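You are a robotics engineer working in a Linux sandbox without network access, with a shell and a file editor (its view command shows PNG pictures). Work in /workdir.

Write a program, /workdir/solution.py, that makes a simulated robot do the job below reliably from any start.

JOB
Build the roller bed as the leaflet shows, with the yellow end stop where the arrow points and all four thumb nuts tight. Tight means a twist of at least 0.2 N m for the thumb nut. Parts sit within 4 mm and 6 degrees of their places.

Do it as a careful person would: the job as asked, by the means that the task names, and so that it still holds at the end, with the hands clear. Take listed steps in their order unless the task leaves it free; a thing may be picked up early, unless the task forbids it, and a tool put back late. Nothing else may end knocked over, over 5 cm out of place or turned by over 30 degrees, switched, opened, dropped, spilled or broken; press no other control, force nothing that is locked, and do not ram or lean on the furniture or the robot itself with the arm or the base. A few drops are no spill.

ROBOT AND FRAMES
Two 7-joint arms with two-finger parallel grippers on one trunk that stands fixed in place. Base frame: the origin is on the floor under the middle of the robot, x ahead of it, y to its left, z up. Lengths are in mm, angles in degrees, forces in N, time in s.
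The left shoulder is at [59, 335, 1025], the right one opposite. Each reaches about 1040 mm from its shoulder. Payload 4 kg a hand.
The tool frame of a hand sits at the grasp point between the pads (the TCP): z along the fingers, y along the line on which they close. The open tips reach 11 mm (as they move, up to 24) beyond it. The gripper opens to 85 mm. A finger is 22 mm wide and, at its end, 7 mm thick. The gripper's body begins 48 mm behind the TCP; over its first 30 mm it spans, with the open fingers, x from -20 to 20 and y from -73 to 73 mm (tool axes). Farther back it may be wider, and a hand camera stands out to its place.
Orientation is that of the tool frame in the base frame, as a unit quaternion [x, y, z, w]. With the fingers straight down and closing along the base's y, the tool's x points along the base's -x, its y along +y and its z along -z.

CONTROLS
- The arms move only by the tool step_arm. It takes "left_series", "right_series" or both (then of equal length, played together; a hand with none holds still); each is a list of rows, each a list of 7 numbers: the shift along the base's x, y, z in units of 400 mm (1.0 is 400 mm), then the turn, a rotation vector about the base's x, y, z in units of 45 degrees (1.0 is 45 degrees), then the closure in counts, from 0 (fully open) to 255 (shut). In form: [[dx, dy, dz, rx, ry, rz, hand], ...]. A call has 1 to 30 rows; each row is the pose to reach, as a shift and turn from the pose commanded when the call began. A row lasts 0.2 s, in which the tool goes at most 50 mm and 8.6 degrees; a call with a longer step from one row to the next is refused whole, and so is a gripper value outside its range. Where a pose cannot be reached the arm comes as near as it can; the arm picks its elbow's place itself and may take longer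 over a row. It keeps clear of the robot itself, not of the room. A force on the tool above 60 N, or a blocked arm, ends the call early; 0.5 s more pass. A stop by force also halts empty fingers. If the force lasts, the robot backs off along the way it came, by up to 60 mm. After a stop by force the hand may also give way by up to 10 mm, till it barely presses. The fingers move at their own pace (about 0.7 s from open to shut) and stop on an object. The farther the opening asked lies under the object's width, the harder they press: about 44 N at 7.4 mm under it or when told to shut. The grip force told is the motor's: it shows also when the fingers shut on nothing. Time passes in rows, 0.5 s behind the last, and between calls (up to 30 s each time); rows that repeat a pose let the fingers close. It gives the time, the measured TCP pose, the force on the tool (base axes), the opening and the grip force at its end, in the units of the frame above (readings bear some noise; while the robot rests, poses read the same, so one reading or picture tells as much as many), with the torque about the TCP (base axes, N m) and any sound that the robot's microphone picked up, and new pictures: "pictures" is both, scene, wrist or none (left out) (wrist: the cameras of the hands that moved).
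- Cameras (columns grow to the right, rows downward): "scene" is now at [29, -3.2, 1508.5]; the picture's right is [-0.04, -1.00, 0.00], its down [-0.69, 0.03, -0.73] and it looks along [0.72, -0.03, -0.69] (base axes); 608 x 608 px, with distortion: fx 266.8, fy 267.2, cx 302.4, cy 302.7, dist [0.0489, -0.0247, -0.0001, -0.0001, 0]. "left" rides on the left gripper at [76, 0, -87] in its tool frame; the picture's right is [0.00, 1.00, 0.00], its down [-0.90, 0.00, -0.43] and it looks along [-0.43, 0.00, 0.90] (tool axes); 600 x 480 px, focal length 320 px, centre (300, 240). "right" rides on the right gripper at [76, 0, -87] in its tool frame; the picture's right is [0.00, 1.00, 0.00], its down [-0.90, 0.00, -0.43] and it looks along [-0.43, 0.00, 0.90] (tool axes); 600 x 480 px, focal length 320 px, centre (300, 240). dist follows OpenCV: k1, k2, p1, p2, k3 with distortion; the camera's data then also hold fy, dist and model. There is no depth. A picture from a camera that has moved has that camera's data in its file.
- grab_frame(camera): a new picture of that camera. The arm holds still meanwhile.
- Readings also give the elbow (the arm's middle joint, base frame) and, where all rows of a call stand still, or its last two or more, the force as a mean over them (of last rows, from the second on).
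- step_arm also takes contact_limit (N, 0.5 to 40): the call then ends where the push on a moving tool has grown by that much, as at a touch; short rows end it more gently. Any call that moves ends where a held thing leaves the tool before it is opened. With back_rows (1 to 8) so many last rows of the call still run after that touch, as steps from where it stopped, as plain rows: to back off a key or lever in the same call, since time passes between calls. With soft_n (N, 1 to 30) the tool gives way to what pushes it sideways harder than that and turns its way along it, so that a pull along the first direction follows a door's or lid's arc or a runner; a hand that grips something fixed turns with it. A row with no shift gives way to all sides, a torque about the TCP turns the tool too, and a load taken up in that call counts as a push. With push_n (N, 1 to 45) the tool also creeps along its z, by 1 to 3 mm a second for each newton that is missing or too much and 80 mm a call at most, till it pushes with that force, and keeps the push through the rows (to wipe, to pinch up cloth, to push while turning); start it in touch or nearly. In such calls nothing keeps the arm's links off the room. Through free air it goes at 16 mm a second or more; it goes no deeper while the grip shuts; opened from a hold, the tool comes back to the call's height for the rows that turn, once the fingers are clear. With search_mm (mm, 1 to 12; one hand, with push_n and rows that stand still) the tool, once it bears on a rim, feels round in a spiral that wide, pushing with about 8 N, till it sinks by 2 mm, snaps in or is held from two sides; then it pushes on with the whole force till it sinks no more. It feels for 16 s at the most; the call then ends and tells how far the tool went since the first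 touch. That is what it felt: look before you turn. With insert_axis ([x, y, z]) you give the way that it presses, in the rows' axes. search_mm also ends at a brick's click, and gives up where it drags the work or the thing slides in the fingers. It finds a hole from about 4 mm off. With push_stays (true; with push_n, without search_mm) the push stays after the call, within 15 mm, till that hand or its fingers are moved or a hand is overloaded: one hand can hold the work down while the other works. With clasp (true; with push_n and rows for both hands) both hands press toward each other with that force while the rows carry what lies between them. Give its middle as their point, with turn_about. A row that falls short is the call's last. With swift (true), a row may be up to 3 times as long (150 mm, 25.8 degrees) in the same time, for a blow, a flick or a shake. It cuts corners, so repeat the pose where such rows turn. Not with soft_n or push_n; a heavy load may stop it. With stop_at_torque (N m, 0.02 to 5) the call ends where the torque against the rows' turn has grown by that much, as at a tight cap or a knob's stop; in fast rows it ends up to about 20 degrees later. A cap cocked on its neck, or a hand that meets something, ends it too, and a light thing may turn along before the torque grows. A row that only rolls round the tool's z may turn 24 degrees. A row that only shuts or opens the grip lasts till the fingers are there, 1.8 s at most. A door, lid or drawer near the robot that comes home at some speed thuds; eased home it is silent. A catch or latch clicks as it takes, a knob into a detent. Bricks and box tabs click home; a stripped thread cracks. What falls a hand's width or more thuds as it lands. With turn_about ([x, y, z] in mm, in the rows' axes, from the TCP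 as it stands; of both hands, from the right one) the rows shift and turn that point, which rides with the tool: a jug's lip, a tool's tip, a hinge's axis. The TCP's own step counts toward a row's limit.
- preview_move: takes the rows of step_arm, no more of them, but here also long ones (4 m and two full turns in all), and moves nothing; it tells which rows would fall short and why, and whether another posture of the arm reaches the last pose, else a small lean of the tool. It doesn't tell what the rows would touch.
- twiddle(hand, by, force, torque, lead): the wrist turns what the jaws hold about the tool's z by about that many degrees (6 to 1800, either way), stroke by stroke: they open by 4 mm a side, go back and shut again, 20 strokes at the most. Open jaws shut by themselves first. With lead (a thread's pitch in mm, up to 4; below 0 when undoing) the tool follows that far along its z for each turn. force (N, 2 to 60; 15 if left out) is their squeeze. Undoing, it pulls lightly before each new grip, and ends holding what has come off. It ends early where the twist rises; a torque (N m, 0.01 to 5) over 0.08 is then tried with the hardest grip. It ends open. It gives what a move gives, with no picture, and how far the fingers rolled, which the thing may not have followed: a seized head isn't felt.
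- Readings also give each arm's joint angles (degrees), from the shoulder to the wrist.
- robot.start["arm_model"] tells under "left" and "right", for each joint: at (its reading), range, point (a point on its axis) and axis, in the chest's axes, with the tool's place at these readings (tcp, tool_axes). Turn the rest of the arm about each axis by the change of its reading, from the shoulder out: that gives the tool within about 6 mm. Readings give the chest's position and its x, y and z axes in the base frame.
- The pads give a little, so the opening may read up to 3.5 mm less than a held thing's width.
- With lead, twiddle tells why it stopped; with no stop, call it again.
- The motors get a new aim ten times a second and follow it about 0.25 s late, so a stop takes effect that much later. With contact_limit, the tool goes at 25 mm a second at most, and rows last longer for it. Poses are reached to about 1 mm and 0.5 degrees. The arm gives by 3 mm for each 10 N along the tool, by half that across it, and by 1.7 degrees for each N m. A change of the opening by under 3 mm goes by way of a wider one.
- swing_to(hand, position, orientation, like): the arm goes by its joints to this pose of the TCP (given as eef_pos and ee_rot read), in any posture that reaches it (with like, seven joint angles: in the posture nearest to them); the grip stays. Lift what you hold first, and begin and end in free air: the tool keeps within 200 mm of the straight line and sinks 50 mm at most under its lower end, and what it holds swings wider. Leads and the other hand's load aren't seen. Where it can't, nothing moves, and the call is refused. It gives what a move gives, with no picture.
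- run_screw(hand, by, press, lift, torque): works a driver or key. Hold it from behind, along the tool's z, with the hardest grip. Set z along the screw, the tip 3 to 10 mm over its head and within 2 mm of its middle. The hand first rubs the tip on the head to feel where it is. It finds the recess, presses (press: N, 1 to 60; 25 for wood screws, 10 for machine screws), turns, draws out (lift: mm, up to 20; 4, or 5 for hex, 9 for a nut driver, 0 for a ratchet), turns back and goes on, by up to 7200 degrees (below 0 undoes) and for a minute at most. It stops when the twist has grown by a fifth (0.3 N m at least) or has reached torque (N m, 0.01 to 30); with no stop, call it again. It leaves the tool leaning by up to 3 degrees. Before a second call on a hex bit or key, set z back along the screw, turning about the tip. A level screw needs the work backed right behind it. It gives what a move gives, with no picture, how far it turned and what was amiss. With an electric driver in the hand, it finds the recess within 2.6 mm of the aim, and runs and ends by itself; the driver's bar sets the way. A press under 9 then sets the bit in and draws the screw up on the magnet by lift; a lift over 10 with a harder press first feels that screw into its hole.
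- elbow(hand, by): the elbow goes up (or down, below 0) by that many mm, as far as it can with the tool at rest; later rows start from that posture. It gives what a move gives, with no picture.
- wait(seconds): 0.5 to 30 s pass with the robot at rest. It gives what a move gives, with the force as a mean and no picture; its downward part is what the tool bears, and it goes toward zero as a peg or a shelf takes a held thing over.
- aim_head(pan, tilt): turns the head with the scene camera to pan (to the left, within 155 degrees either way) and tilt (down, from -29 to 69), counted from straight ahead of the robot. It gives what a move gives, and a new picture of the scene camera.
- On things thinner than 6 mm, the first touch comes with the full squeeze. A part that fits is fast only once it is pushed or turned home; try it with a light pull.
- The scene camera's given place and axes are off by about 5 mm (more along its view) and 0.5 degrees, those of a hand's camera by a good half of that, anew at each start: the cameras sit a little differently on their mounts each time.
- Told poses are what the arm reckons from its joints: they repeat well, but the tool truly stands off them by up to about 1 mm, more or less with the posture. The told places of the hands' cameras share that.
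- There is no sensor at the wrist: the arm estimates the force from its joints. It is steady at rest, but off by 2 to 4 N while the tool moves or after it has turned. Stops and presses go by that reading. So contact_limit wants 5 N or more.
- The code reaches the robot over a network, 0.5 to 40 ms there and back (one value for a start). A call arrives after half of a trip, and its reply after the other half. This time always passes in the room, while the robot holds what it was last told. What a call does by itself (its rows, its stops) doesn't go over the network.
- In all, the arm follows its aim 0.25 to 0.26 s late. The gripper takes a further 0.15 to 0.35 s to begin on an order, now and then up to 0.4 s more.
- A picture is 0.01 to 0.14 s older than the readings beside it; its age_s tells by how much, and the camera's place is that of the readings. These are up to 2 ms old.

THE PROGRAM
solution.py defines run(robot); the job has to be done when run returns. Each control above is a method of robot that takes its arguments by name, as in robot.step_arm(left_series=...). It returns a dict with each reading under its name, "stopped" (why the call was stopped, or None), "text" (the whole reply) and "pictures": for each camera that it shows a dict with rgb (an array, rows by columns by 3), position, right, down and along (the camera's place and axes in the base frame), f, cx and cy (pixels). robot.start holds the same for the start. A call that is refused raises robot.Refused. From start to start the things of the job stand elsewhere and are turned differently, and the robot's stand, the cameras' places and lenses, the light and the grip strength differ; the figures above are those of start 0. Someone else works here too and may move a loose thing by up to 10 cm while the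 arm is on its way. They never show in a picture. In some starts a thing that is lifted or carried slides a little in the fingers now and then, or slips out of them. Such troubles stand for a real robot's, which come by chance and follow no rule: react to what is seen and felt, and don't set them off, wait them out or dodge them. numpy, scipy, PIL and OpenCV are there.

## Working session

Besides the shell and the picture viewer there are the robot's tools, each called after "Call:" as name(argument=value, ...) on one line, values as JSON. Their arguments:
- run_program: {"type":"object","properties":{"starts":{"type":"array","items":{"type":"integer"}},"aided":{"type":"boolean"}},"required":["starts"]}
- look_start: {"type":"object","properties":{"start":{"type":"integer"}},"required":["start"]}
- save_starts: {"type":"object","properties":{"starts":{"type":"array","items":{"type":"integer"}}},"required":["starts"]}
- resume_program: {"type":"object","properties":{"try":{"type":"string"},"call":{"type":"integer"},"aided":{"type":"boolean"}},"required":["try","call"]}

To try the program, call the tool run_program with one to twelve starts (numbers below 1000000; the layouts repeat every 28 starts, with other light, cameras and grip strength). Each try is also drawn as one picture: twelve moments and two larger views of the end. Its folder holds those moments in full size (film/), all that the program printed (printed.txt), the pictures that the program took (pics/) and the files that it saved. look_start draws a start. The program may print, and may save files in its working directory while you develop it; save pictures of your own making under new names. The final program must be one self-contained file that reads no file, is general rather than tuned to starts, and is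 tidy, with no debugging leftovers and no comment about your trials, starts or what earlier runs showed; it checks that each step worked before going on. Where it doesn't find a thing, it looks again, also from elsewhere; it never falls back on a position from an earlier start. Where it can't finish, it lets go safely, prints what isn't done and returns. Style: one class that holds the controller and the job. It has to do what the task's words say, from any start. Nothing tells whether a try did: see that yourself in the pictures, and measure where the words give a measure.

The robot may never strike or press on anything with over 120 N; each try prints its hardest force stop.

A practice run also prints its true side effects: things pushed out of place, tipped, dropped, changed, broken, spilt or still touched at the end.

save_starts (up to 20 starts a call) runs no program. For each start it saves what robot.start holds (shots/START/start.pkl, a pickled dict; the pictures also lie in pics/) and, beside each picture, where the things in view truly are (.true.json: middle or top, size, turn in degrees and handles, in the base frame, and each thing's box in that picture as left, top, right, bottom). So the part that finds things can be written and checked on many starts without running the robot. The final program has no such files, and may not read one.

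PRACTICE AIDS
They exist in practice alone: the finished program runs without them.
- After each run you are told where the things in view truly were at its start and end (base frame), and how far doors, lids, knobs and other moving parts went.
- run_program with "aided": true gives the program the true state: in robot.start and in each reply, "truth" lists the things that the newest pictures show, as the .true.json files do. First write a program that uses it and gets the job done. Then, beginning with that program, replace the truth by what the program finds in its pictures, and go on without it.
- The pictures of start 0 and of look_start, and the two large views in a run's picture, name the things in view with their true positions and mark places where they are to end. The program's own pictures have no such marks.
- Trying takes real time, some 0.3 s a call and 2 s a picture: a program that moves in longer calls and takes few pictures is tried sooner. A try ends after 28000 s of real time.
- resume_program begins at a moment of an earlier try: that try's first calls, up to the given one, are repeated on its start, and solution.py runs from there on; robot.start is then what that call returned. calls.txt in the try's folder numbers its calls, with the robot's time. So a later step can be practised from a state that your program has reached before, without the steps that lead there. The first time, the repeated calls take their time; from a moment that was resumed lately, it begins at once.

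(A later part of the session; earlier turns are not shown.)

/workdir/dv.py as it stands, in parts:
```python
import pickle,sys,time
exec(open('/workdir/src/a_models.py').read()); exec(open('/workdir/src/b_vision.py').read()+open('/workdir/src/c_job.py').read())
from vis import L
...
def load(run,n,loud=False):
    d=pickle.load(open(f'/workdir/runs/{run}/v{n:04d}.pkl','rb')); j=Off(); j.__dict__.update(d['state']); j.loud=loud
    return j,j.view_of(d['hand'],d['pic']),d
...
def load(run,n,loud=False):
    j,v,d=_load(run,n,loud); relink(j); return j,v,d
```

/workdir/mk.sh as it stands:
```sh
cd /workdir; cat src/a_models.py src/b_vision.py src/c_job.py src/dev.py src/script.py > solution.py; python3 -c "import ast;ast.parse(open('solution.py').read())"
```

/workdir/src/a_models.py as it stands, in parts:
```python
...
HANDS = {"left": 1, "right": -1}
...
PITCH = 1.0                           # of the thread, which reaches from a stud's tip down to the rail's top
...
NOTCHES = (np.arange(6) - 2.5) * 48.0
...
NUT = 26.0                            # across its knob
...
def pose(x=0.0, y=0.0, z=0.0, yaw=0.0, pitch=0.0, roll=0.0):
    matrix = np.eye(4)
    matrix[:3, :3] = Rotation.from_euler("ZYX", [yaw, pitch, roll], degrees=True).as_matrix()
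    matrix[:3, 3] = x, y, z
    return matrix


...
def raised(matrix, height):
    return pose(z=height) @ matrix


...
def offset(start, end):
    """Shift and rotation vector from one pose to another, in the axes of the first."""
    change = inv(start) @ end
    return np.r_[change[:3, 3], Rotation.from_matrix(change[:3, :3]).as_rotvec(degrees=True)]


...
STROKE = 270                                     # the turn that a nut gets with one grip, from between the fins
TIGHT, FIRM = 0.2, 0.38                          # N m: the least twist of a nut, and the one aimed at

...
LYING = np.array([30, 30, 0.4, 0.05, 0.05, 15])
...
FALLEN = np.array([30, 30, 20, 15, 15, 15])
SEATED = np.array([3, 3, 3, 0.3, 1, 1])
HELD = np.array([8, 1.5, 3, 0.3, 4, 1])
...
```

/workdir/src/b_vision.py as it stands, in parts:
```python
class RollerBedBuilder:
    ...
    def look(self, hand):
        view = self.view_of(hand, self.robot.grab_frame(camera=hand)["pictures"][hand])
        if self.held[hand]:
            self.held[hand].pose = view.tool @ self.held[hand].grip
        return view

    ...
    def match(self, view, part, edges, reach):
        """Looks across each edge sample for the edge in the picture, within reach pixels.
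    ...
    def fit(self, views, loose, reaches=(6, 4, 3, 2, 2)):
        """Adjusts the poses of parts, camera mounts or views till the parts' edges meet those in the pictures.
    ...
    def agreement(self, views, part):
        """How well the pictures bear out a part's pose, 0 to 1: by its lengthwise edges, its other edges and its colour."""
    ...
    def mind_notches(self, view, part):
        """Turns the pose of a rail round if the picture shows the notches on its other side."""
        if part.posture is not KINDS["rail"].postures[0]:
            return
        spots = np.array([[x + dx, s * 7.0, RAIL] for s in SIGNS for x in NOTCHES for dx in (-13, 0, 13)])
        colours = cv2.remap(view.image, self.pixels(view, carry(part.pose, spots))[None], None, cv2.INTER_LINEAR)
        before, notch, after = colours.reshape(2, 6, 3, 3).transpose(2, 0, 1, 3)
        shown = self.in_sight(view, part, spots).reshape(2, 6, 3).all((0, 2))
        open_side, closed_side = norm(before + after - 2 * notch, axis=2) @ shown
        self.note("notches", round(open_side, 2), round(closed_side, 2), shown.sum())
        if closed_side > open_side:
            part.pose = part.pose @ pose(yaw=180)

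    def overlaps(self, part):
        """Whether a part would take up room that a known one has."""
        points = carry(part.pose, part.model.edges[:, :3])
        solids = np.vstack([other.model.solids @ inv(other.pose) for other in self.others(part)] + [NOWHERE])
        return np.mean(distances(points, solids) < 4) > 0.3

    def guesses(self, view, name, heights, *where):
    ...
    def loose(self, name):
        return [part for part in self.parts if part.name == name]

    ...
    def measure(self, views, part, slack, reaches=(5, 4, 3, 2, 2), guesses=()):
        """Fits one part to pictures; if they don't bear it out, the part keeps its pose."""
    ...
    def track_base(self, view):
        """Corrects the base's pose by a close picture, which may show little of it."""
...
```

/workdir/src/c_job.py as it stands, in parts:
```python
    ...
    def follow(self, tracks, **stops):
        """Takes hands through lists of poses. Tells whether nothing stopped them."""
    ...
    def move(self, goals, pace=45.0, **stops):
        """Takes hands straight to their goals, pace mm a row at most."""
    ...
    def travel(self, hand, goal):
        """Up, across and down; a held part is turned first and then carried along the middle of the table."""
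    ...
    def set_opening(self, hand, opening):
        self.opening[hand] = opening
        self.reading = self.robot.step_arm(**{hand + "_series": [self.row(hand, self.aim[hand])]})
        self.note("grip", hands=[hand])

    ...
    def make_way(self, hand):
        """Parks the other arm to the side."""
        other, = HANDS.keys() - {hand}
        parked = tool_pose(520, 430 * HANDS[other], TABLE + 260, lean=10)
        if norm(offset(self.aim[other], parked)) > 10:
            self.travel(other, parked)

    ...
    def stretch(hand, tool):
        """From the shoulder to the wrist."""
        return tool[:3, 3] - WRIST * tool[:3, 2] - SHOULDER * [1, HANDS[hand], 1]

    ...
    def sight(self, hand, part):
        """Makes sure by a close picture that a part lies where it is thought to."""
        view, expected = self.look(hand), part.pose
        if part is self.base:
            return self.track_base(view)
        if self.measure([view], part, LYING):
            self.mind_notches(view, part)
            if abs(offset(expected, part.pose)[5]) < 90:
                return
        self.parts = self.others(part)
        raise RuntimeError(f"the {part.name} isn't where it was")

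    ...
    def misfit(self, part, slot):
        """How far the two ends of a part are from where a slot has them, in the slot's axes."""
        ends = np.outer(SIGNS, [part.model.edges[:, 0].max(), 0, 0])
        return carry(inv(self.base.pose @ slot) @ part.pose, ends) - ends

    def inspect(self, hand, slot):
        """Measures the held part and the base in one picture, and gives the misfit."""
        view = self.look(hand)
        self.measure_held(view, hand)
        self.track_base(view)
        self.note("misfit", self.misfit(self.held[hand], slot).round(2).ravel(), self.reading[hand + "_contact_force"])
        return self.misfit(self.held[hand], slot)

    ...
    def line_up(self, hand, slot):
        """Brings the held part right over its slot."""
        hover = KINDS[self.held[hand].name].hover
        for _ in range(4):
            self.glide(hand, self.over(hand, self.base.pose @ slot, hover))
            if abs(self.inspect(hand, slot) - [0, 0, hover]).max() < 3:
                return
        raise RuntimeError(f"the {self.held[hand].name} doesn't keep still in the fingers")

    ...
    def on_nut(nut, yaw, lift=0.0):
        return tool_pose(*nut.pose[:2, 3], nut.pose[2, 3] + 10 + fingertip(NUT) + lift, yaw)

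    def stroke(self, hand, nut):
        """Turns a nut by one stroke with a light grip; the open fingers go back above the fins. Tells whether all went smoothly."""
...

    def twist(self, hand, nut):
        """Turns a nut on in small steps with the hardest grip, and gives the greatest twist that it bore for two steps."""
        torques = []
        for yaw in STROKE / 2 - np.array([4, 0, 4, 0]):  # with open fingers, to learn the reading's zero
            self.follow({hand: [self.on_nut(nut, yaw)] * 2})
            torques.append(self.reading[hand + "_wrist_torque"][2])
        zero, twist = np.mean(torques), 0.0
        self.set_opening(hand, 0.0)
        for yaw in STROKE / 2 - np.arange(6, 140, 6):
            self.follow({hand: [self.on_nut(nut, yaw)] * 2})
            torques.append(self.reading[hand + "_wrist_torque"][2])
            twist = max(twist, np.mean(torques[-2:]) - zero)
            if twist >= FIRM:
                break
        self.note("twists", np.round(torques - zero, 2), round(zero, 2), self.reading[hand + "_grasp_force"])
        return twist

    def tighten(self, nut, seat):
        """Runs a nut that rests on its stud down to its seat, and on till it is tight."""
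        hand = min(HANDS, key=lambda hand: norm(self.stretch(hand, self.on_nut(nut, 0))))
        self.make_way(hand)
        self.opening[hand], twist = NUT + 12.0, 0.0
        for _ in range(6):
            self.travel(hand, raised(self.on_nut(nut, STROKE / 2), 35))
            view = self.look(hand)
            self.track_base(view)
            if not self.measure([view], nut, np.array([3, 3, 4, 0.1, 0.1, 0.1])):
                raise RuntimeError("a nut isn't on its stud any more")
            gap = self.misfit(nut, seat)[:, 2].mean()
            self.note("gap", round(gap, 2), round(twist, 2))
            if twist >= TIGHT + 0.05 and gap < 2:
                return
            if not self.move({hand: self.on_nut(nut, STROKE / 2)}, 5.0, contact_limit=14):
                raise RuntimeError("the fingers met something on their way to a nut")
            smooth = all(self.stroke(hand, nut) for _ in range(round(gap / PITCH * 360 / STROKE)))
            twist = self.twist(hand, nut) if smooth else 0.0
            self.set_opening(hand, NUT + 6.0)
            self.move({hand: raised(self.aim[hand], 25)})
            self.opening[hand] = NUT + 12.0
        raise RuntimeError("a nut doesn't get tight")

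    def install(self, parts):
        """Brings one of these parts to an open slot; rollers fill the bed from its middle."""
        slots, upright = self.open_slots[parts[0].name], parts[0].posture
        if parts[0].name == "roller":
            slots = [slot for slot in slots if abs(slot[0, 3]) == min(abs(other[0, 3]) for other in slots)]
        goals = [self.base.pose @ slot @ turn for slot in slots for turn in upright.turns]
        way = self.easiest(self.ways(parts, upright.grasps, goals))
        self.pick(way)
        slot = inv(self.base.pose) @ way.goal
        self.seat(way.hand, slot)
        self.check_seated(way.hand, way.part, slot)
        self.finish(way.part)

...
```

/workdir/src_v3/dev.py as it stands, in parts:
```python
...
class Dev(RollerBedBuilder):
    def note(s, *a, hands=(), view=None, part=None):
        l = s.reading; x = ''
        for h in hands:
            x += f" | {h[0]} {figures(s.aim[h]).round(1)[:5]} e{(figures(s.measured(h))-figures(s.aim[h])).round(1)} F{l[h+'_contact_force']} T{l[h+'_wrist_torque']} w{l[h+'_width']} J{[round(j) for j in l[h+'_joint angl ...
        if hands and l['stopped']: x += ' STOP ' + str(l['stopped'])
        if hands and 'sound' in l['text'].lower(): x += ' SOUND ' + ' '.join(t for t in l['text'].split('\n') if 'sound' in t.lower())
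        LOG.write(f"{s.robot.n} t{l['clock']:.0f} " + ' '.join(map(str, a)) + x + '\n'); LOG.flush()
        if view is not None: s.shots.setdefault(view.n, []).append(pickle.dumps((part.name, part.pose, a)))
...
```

```bash
cd /workdir && cat > tw.py <<'E'
import re,sys,glob,numpy as np
for f in sorted(glob.glob(f'runs/{sys.argv[1]}/log.txt')):
    rows=[]
    for l in open(f):
        m=re.match(r'(\d+) t\d+ (move|grip) \| (\w) \[([^\]]*)\] e\[([^\]]*)\] F\[([^\]]*)\] T\[([^\]]*)\] w([\d.]+)',l)
        if m:
            if m[2]=='grip': rows=[]
            rows.append((float(m[8]),float(m[7].split(',')[2]),float(m[5].split()[3])))
        if ' twists ' in l:
            r=np.array(rows); z=float(l.split(']')[1].split()[0])
            print(f[9:-8],l.split()[0],'n',len(r),'wrange %.1f'%np.ptp(r[:,0]),'pair %.2f'%(np.convolve(r[:,1],[.5,.5],'valid').max()-z),'w',' '.join('%d'%round(10*(x-25)) for x in r[:,0]))
E
python3 tw.py '024_*'; W=160 ./lg 024_start108 244 282 "measure|misfit|SETB|seated|plan|grip"; W=160 ./lg 024_start107 426 441
```

```text
start105 383 n 24 wrange 0.0 pair 0.24 w -2 -2 -2 -2 -2 -2 -2 -2 -2 -2 -2 -2 -2 -2 -2 -2 -2 -2 -2 -2 -2 -2 -2 -2
start105 418 n 24 wrange 0.0 pair 0.07 w -2 -2 -2 -2 -2 -2 -2 -2 -2 -2 -2 -2 -2 -2 -2 -2 -2 -2 -2 -2 -2 -2 -2 -2
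start105 438 n 9 wrange 0.4 pair 0.44 w 2 2 -2 -2 -2 -2 2 2 2
start105 525 n 3 wrange 0.4 pair 0.42 w -2 2 2
start105 601 n 24 wrange 0.0 pair 0.26 w -2 -2 -2 -2 -2 -2 -2 -2 -2 -2 -2 -2 -2 -2 -2 -2 -2 -2 -2 -2 -2 -2 -2 -2
start105 667 n 10 wrange 1.7 pair 0.45 w 19 19 19 19 19 15 5 2 2 2
start106 351 n 3 wrange 0.0 pair 0.49 w 7 7 7
start106 415 n 10 wrange 0.5 pair 0.43 w -3 -3 -3 -3 -3 -3 -3 2 2 2
start106 477 n 7 wrange 0.0 pair 0.41 w 2 2 2 2 2 2 2
start106 552 n 10 wrange 0.5 pair 0.43 w -3 -3 -3 -3 -3 -3 2 2 2 2
start107 367 n 24 wrange 0.0 pair 0.24 w 0 0 0 0 0 0 0 0 0 0 0 0 0 0 0 0 0 0 0 0 0 0 0 0
start107 406 n 24 wrange 1.9 pair 0.36 w 19 12 9 3 3 3 3 3 9 12 19 19 12 9 3 6 12 19 19 19 12 6 0 6
start107 481 n 24 wrange 0.0 pair 0.27 w 0 0 0 0 0 0 0 0 0 0 0 0 0 0 0 0 0 0 0 0 0 0 0 0
start107 546 n 11 wrange 0.3 pair 0.40 w 0 0 0 0 0 0 3 3 3 3 3
start107 621 n 24 wrange 0.0 pair 0.04 w 0 0 0 0 0 0 0 0 0 0 0 0 0 0 0 0 0 0 0 0 0 0 0 0
start107 656 n 24 wrange 0.3 pair 0.04 w 3 3 3 3 3 3 3 3 3 3 3 3 3 3 3 0 0 0 0 0 0 0 0 0
start107 691 n 24 wrange 1.9 pair 0.32 w 3 3 3 3 0 0 0 3 3 3 6 9 19 19 19 12 9 0 6 12 19 19 19 12
start108 391 n 6 wrange 0.8 pair 0.42 w 6 -2 -2 2 2 2
start108 452 n 5 wrange 1.2 pair 0.38 w 10 2 -2 2 2
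start108 517 n 10 wrange 0.4 pair 0.52 w -2 -2 -2 -2 -2 -2 -2 2 2 2
start108 595 n 24 wrange 0.0 pair 0.09 w 19 19 19 19 19 19 19 19 19 19 19 19 19 19 19 19 19 19 19 19 19 19 19 19
start108 630 n 24 wrange 0.0 pair 0.13 w 19 19 19 19 19 19 19 19 19 19 19 19 19 19 19 19 19 19 19 19 19 19 19 19
start108 655 n 14 wrange 2.1 pair 0.47 w 19 19 19 19 19 19 19 19 15 6 -2 2 2 2
247 t359 measure keeper 0.87 0 [0.89 -0.42 -1.15 -0.06 -0.81 -0.09]
247 t359 misfit [2. 0.54 40.97 2.02 -0.09 36.75] [0.6, 1.6, -1.0]
249 t360 measure keeper 0.86 0 [0.07 0.2 -0.48 -0.04 -0.11 0.09]
249 t360 misfit [0.81 0.24 20.98 0.82 -1.37 21.24] [1.2, 2.0, -0.4]
252 t368 measure keeper 0.89 0 [-0.18 0.02 0.67 -0.04 0.16 0.06]
252 t368 misfit [-0.3 0.11 8.29 -0.29 -1.76 10.26] [0.2, 2.0, 0.1]
254 t369 measure keeper 0.92 0 [-0.08 -0.34 0.44 -0.07 1.81 0.06]
254 t369 misfit [0.02 0.84 -0.47 0.24 -1.3 11.02] [-0.8, 0.7, 5.5]
255 t372 grip | l [720.8 -36.9 813.6 -92.3 -24.2] e[0.5 -0.8 5. 0. 0.2 -0.1] F[0.2, 0.2, -1.2] w12.0
260 t375 measure keeper 0.97 0 [0.26 -0.12 3.36 0.05 1.48 0.17]
260 t375 seated [0.21 0.36 -0.7 0.31 -0.6 7.41]
260 t375 SETBACK the keeper doesn't sit well in its place
261 t377 grip | l [650.8 -34.2 903.4 -92.3 -24.2] e[-0.6 -0.1 0.1 -0. 0.1 0.2] F[-0.1, -1.4, -0.4] w68.0
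264 t380 grip | r [520. -430. 1000. 0. -10.] e[-0.5 0.2 -0.3 0.2 0.1 -0. ] F[2.4, 1.1, 1.2] w68.0
271 t390 measure nut 0.92 0 [-0.48 0.67 -0. -0. -0. 0. ]
271 t390 measure nut 0.94 0 [0.67 -1.01 -0.01 0. -0. 0. ]
271 t390 measure nut 0.9 0 [-0.86 0.02 -0. 0. -0. -0. ]
271 t390 measure nut 0.88 0 [-0.79 0.63 -0.01 -0. 0. -0. ]
271 t390 measure stop 0.96 0 [-0.37 0.8 0.01 0. -0. 0.01]
271 t390 measure keeper 0.91 0 [0.77 0.32 0.02 -0.01 -0. -0.2 ]
271 t390 plan keeper right 41 0.0 [722. -3. 816. 88. -26. 180.] [722. -2. 813. 88. -25. 180.]
274 t400 measure keeper 0.86 0 [2.53 0.1 0.26 -0. -0. 0.28]
276 t401 measure keeper 0.84 0 [1.32 -0.13 0.35 0.01 -0.01 0.06]
278 t404 grip | r [722.5 0.8 817.1 87.9 -26.4] e[-0.4 -0.1 -0.1 -0.1 -0.2 -0. ] F[0.7, -0.2, 2.7] w18.9
278 t404 SETBACK the fingers didn't close on the keeper
279 t405 grip | l [520. 430. 1000. 0. -10.] e[-0.2 0. 0. 0.1 0. -0.2] F[0.1, -1.6, -1.0] w84.8
282 t408 grip | r [722.5 0.8 817.1 87.9 -26.4] e[-0.4 -0.1 -0.1 -0.1 -0.2 -0. ] F[0.9, 0.0, 2.5] w26.9
426 t644 measure nut 0.83 0 [-1.41 0.24 -0.84 -0. 1.56 -0. ]
426 t644 base 164 [0.72 0.6 ] [-0.23 -0.32 0.06 -0. 0. -0.01]
426 t644 misfit [-0.46 -0.01 7.78 -0.45 -0.01 8.41] [0.0, 3.7, 0.4]
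427 t645 move | l [725.6 115. 825.6 -1.6 -11.2] e[0.2 0.6 0.5 0.1 0.1 0.1] F[-1.0, 3.1, -0.2] w25.0
428 t652 move | l [725.6 115. 821.1 -1.6 -11.2] e[0.9 -0.1 3.2 0.1 -0. -0. ] F[-0.2, 1.1, 6.3] w25.0
429 t652 measure nut 0.88 0 [0.56 0.21 0.32 0.01 0.01 -0. ]
429 t652 base 142 [0.62 0.54] [-0.36 0.09 0.15 -0. -0. 0.06]
429 t652 misfit [1.52 -0.27 2.93 1.52 -0.29 2.93] [-0.2, 1.1, 6.3]
430 t661 move | l [725.6 115. 821.1 -1.6 -11.2] e[-0.6 1.2 -0.4 0.2 0.6 -0.6] F[-0.9, 1.6, 0.8] w25.0 STOP row 3 (left hand): it sank and bears again, or is hel
431 t661 measure nut 0.72 104 [0.19 0.13 1.01 0.02 0.06 0. ]
431 t661 base 144 [0.64 0.54] [-0.15 -0.33 0.12 -0. -0. 0.01]
431 t661 misfit [0.24 0.62 0.2 0.24 0.64 0.49] [-0.9, 1.6, 0.8]
432 t663 grip | l [725. 116.2 820.7 -1.4 -10.7] e[0. 0.1 0. 0. 0. 0. ] F[-1.5, 1.5, 0.1] w33.9
433 t664 move | l [725. 116.2 860.7 -1.4 -10.7] e[0. -0.3 0.5 -0.1 -0.1 0. ] F[-1.2, 3.4, 2.1] w33.9
434 t665 move | l [725. 116.2 910.7 -1.4 -10.7] e[0.5 0. -0.3 -0. -0.1 0. ] F[-1.8, 2.8, -0.7] w60.2
436 t666 move | l [726.9 186.2 910. -1.4 -10.7] e[0.1 0.1 0.4 -0.1 -0.1 0. ] F[-0.2, 1.6, 0.7] w60.2
437 t666 base 500 [0.76 0.66] [0.27 0.39 0.41 -0.02 0.01 0.02]
437 t666 measure nut 0.87 0 [-0.21 0.75 0.27 -0.04 0.39 -0. ]
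437 t666 seated [-0.21 0.75 0.18 -0.21 0.75 0.36]
438 t671 move | l [725.7 116.6 866.7 135. 0. ] e[0.3 0.2 -0.2 -0.1 -0.1 0. ] F[1.6, 2.2, -0.2] w38.1
439 t672 move | l [725.7 116.6 859.4 135. 0. ] e[0.4 -0. -0.3 -0.2 0. 0. ] F[0.2, 1.1, -0.5] w38.1
440 t672 base 342 [0.73 0.67] [0.5 -0.39 0.51 -0. -0.03 -0. ]
440 t672 measure nut 0.88 0 [-0.04 -1.25 -1.66 -0.01 -0. 0. ]
440 t672 gap 4.82 0.0
441 t674 move | l [725.7 115.4 822.7 135. 0. ] e[0.1 0.1 -1. -0.2 -0.1 0.1] F[-1.5, 1.2, 1.0] w38.1
```

```bash
cd /workdir && python3 - <<'E'
p='src/c_job.py'; s=open(p).read()
old=s[s.index("    def twist("):s.index("    def install(")]
new='''    def twist(self, hand, nut):
        """Turns a nut on in small steps with the hardest grip. Tells whether it is tight.

        The torque reading is rough, so a twist short of firm counts only if it forces the fingers over the knob's lobes."""
        torques = []
        for yaw in STROKE / 2 - np.array([4, 0, 4, 0]):  # with open fingers, to learn the reading's zero
            self.follow({hand: [self.on_nut(nut, yaw)] * 2})
            torques.append(self.reading[hand + "_wrist_torque"][2])
        zero, twist, widths = np.mean(torques), 0.0, []
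        self.set_opening(hand, 0.0)
        for yaw in STROKE / 2 - np.arange(6, 140, 6):
            self.follow({hand: [self.on_nut(nut, yaw)] * 2})
            torques.append(self.reading[hand + "_wrist_torque"][2])
            widths.append(self.reading[hand + "_width"])
            twist = max(twist, np.mean(torques[-2:]) - zero)
            if twist >= FIRM or (twist >= TIGHT + 0.05 and widths[-1] > min(widths) + 1):
                self.note("twists", np.round(torques - zero, 2), round(zero, 2), self.reading[hand + "_grasp_force"], "TIGHT")
                return True
        self.note("twists", np.round(torques - zero, 2), round(zero, 2), self.reading[hand + "_grasp_force"], "LOOSE")
        return False

    def tighten(self, nut, seat):
        """Runs a nut that rests on its stud down to its seat, and on till it is tight."""
        hand = min(HANDS, key=lambda hand: norm(self.stretch(hand, self.on_nut(nut, 0))))
        self.make_way(hand)
        tight = False
        for _ in range(6):
            self.opening[hand] = NUT + 12.0
            self.travel(hand, raised(self.on_nut(nut, STROKE / 2), 35))
            view = self.look(hand)
            self.track_base(view)
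            if not self.measure([view], nut, np.array([1, 1, 4, 0.1, 0.1, 0.1])):
                raise RuntimeError("a nut isn't on its stud any more")
            gap = self.misfit(nut, seat)[:, 2].mean()
            self.note("gap", round(gap, 2), tight)
            if tight and gap < 2.5:
                return
            if not self.move({hand: self.on_nut(nut, STROKE / 2)}, 5.0, contact_limit=14):
                raise RuntimeError("the fingers met something on their way to a nut")
            strokes = max(round((gap + 1) / PITCH * 360 / STROKE), 1)
            tight = all(self.stroke(hand, nut) for _ in range(strokes)) and self.twist(hand, nut)
            self.set_opening(hand, NUT + 6.0)
            self.move({hand: raised(self.aim[hand], 25)})
        raise RuntimeError("a nut doesn't get tight")

'''
s=s.replace(old,new)
s=s.replace('''        self.inspect(hand, slot)
        return True
''','''        return self.inspect(hand, slot)[:, 2].max() < 7
''')
open(p,'w').write(s)
p='src/a_models.py'; s=open(p).read()
s=s.replace("TIGHT, FIRM = 0.2, 0.38 ","TIGHT, FIRM = 0.2, 0.5  ")
s=s.replace("SEATED = np.array([3, 3, 3, 0.3, 1, 1])","SEATED = np.array([3, 3, 3, 0.3, 2, 1])")
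open(p,'w').write(s)
E
sed -i 's/np.array(\[1, 1, 4, 0.1, 0.1, 0.1\])/np.array([3, 3, 4, 0.1, 0.1, 0.1])/' src/c_job.py
W=160 ./lg 024_start108 282 300 "measure|misfit|SETB|seated|plan|CHECK"; grep -h " seated " runs/024_*/log.txt | python3 -c "
import sys,re,numpy as np
v=np.array([[float(x) for x in l.split('[')[1].split(']')[0].split()] for l in sys.stdin]); print(len(v)); print(np.abs(v).max(1).round(1))"; W=150 ./lg 024_start105 100 111
```

```text
284 t410 CHECKPOINT stock
289 t419 measure nut 0.93 0 [0. -0.33 -0.01 -0. -0. 0. ]
289 t419 measure nut 0.93 0 [-0.21 0.04 0. 0. 0. 0. ]
289 t419 measure nut 0.9 0 [0.19 -0.15 0. -0. -0. -0. ]
289 t419 measure nut 0.9 0 [0.01 -0.21 -0.01 -0. 0. -0. ]
289 t419 measure stop 0.93 0 [-0.09 -0.35 -0.04 -0. 0. 0.11]
289 t419 measure keeper 0.9 0 [-4.11 0.28 -0.02 -0. -0. -0.25]
289 t419 CHECKPOINT stocked
289 t419 plan keeper right 40 0.0 [722. -3. 817. 88. -26. 180.] [723. -2. 813. 88. -25. 180.]
292 t430 measure keeper 0.86 0 [2.81 0.42 0.18 -0. -0. 0.41]
294 t431 measure keeper 0.84 0 [0.93 -0.42 0.24 0.01 -0. -0.03]
299 t438 measure keeper 0.92 0 [-3.66 -0.08 0.16 0.11 -2.03 0.21]
299 t438 misfit [-2.64 1.54 50.48 -2.41 -1.73 38.87] [-0.4, 0.8, -0.6]
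61
[0.8 0.7 0.9 2.  0.7 1.7 0.6 1.8 1.2 0.8 1.8 0.6 0.5 0.6 0.4 0.6 0.9 1.2
 1.2 1.2 0.8 0.9 1.3 2.4 2.  0.8 0.5 0.5 0.5 0.8 0.4 0.7 1.2 1.2 1.5 1.3
 1.3 0.8 0.8 1.4 1.7 0.9 0.8 0.8 1.  0.6 0.3 0.9 0.9 1.1 0.8 0.5 0.7 1.3
 7.4 1.5 1.8 0.5 0.4 0.4 0.8]
100 t168 move | l [650.3 80.1 880.6 -2.5 0.1] e[-0.3 0.2 0.7 -0.1 -0.1 -0.1] F[-1.6, 1.6, -1.8] w60.5
101 t168 base 495 [0.88 0.79] [0.2 -0.28 0.04 0.03 -0.03 -0.23]
101 t168 measure roller 0.86 0 [-0.17 -0.02 -0.07 0. 0.6 -0.18]
101 t168 seated [-0.18 -0.26 -0.87 -0.17 0.22 0.73]
101 t168 CHECKPOINT roller
101 t168 plan roller right 16 0.0 [542. -419. 775. 90. -0. 180.] [645. -38. 790. -3. -0. 180.]
102 t170 move | l [520. 430. 1000. 0. -10.] e[-0.4 -0.1 0.4 0. -0.1 0. ] F[-1.4, 1.0, -0.5] w60.5
103 t174 move | r [541.8 -418.9 905.1 89.6 -0. ] e[0.4 0.7 -0.1 -0.2 0.2 -0. ] F[1.5, 0.6, 2.0] w60.5
104 t174 measure roller 0.8 0 [-0.15 0.48 -0.23 -0. 0. -0.49]
105 t175 move | r [542.3 -418.7 809.9 89.1 -0. ] e[0.2 0. -0.4 -0.2 0.1 -0.1] F[1.8, 0.6, 1.4] w44.5
106 t175 measure roller 0.85 0 [-0.25 -0.45 0.08 0. -0.01 0.28]
107 t177 move | r [541.9 -418.5 775. 89.4 0. ] e[0.3 0.2 -0.1 -0.2 -0. -0. ] F[0.0, 0.1, -0.4] w44.5
108 t179 grip | r [541.9 -418.5 775. 89.4 0. ] e[0.2 0.1 -0.1 0.2 0.1 -0.1] F[-0.5, -0.1, -0.5] w27.2
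109 t180 move | r [541.9 -418.5 839.6 89.4 0. ] e[0.3 0.7 0.5 0.2 0.1 -0.1] F[0.9, -1.0, -1.9] w0.0
109 t180 SETBACK the roller slipped out of the fingers
110 t180 grip | l [520. 430. 1000. 0. -10.] e[0. -0.5 0.2 -0. 0. 0.1] F[-2.1, 1.3, -0.7] w68.3 STOP row 1 (right hand): the held thing left the tool
111 t181 move | l [520. 430. 1000. 0. -10.] e[0. -0.5 0.2 -0. 0. 0.1] F[-1.9, 1.2, -0.5] w68.3
```

```bash
cd /workdir && cat > t20.py <<'E'
from dv import *
import glob,re
for f in sorted(glob.glob('runs/02[34]_*/log.txt')):
    run=f.split('/')[1]
    for l in open(f):
        m=re.match(r'(\d+) t\d+ measure rail ([\d.]+)',l)
        if not m: continue
        try: j,v,d=load(run,int(m[1]))
        except FileNotFoundError: continue
        if j.held[d['hand']] or v.tool[2,3]>1000: continue
        p=min(j.loose('rail'),key=lambda p:norm(p.pose[:2,3]-v.tool[:2,3]))
        j.fit([v],[(p,LYING)]); was=p.pose; sc=[]
        for k in range(-2,3):
            p.pose=was@pose(48*k); j.fit([v],[(p,LYING)]); sc.append(j.agreement([v],p))
        print(run[4:],m[1],round(v.tool[2,3]),np.round(sc,2))
E
python3 t20.py
```

```text
start101 14 903 [0.73 0.75 0.93 0.79 0.78]
start101 16 808 [0.73 0.78 0.9  0.9  0.77]
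start101 37 876 [0.77 0.82 0.91 0.81 0.78]
start101 67 904 [0.83 0.86 0.95 0.7  0.71]
start101 69 809 [0.13 0.08 0.11 0.11 0.13]
start101 94 904 [0.8  0.84 0.95 0.7  0.71]
start101 96 809 [0.74 0.8  0.92 0.92 0.82]
start102 14 902 [0.71 0.73 0.92 0.82 0.81]
start102 16 808 [0.76 0.77 0.88 0.86 0.74]
start102 37 875 [0.77 0.82 0.91 0.82 0.81]
start102 67 903 [0.8  0.82 0.89 0.65 0.66]
start102 69 808 [0.28 0.3  0.33 0.33 0.29]
start102 94 904 [0.7  0.72 0.9  0.8  0.78]
start102 96 808 [0.74 0.83 0.83 0.73 0.7 ]
start102 117 876 [0.82 0.83 0.94 0.82 0.8 ]
start103 14 902 [0.82 0.83 0.93 0.81 0.79]
start103 16 808 [0.22 0.25 0.27 0.27 0.25]
start103 41 903 [0.81 0.84 0.93 0.8  0.79]
start103 43 808 [0.8  0.82 0.94 0.94 0.79]
start103 64 874 [0.76 0.79 0.9  0.8  0.77]
start103 125 903 [0.61 0.66 0.89 0.76 0.73]
start103 127 807 [0.75 0.84 0.84 0.73 0.69]
start103 148 874 [0.69 0.78 0.9  0.79 0.77]
start104 14 904 [0.82 0.85 0.96 0.85 0.83]
start104 16 808 [0.74 0.8  0.92 0.92 0.82]
start104 37 875 [0.77 0.8  0.93 0.83 0.82]
start104 78 904 [0.82 0.86 0.95 0.73 0.72]
start104 80 809 [0.73 0.77 0.89 0.89 0.78]
start104 101 875 [0.68 0.72 0.85 0.74 0.74]
start105 14 904 [0.75 0.78 0.96 0.85 0.83]
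start105 16 808 [0.79 0.82 0.94 0.94 0.79]
start105 39 874 [0.64 0.7  0.87 0.88 0.87]
start105 54 903 [0.82 0.83 0.92 0.73 0.68]
start105 56 808 [0.67 0.75 0.86 0.86 0.76]
start105 79 876 [0.61 0.7  0.89 0.88 0.88]
start106 14 903 [0.75 0.77 0.95 0.82 0.82]
start106 16 808 [0.79 0.83 0.95 0.95 0.8 ]
start106 39 875 [0.67 0.74 0.93 0.93 0.93]
start106 70 903 [0.8  0.84 0.93 0.77 0.74]
start106 72 808 [0.69 0.77 0.9  0.9  0.8 ]
start106 95 875 [0.58 0.7  0.9  0.91 0.91]
start107 14 904 [0.74 0.76 0.82 0.71 0.67]
start107 16 808 [0.71 0.73 0.83 0.83 0.73]
start107 39 878 [0.65 0.68 0.84 0.83 0.84]
start107 70 903 [0.82 0.84 0.94 0.74 0.69]
start107 72 808 [0.75 0.79 0.91 0.91 0.79]
start107 95 876 [0.6  0.72 0.94 0.91 0.91]
start108 14 903 [0.74 0.77 0.95 0.81 0.77]
start108 16 808 [0.8  0.83 0.96 0.96 0.82]
start108 39 876 [0.71 0.75 0.93 0.92 0.92]
start108 54 903 [0.79 0.82 0.97 0.77 0.74]
start108 56 808 [0.73 0.77 0.89 0.89 0.77]
start108 79 875 [0.62 0.72 0.92 0.94 0.94]
```

```bash
cd /workdir && python3 - <<'E'
p='src/b_vision.py'; s=open(p).read()
s=s.replace('''        """Turns the pose of a rail round if the picture shows the notches on its other side."""''','''        """Turns the pose of a rail round if the picture shows the notches on its other side, and mends a miscount of them."""''')
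s=s.replace('''            part.pose = part.pose @ pose(yaw=180)

    def overlaps''','''            part.pose = part.pose @ pose(yaw=180)
        found, scores = part.pose, {}
        for shift in NOTCHES[:5] - NOTCHES[2]:
            part.pose = found @ pose(shift)
            scores[shift] = self.agreement([view], part) - 0.04 * (shift != 0)
        part.pose = found @ pose(max(scores, key=scores.get))

    def overlaps''')
open(p,'w').write(s)
p='src/c_job.py'; s=open(p).read()
s=s.replace("if abs(offset(expected, part.pose)[5]) < 90:","if norm(offset(expected, part.pose)) < 25:")
open(p,'w').write(s)
E
cat t16.py | head -40; sh mk.sh
```

```text
from dv import *
def fresh(run,ns):
    ds=[pickle.load(open(f'runs/{run}/v{n:04d}.pkl','rb')) for n in ns]
    j=Off(); j.__dict__.update(ds[0]['state']); j.loud=True; j.setbacks=0; j.slides=0; j.laid_out=[]
    return j,[j.view_of(d['hand'],d['pic']) for d in ds]
j,views=fresh('021_start1',(4,5))
t=time.time(); j.survey(views); print('survey',time.time()-t)
j.base,=j.loose('base'); j.laid_out=[(p.name,p.pose) for p in j.others(j.base)]
for name in ('rail','roller','keeper','stop','nut'):
    t=time.time(); up=KINDS[name].postures[0]
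    w=j.easiest(j.ways(j.loose(name),up.grasps,[j.base.pose@s@q for s in j.open_slots[name] for q in up.turns])); print(round(time.time()-t,2))
j.shift=lambda w:print('  shift',w and w.hand); j.hand_over=lambda w:print('  hand_over',w.hand,figures(w.goal@w.grasp.pose).round())
for name in ('rail','keeper','stop','nut'):
    for part in j.loose(name)[:2]:
        was=part.pose
        for k,lie in enumerate(KINDS[name].postures[1:]):
            for yaw in (0,180):
                part.pose=level(was)@pose(yaw=yaw)@lie.resting; part.posture=lie
                t=time.time(); print(name,k+1,yaw,part.pose[:2,3].round()); j.loud=False; j.tidy(part); print('   %.1f s'%(time.time()-t))
        part.pose=was; part.posture=KINDS[name].postures[0]
pickle.dump(j.__dict__,open('/tmp/j1.pkl','wb')) if 0 else None
```

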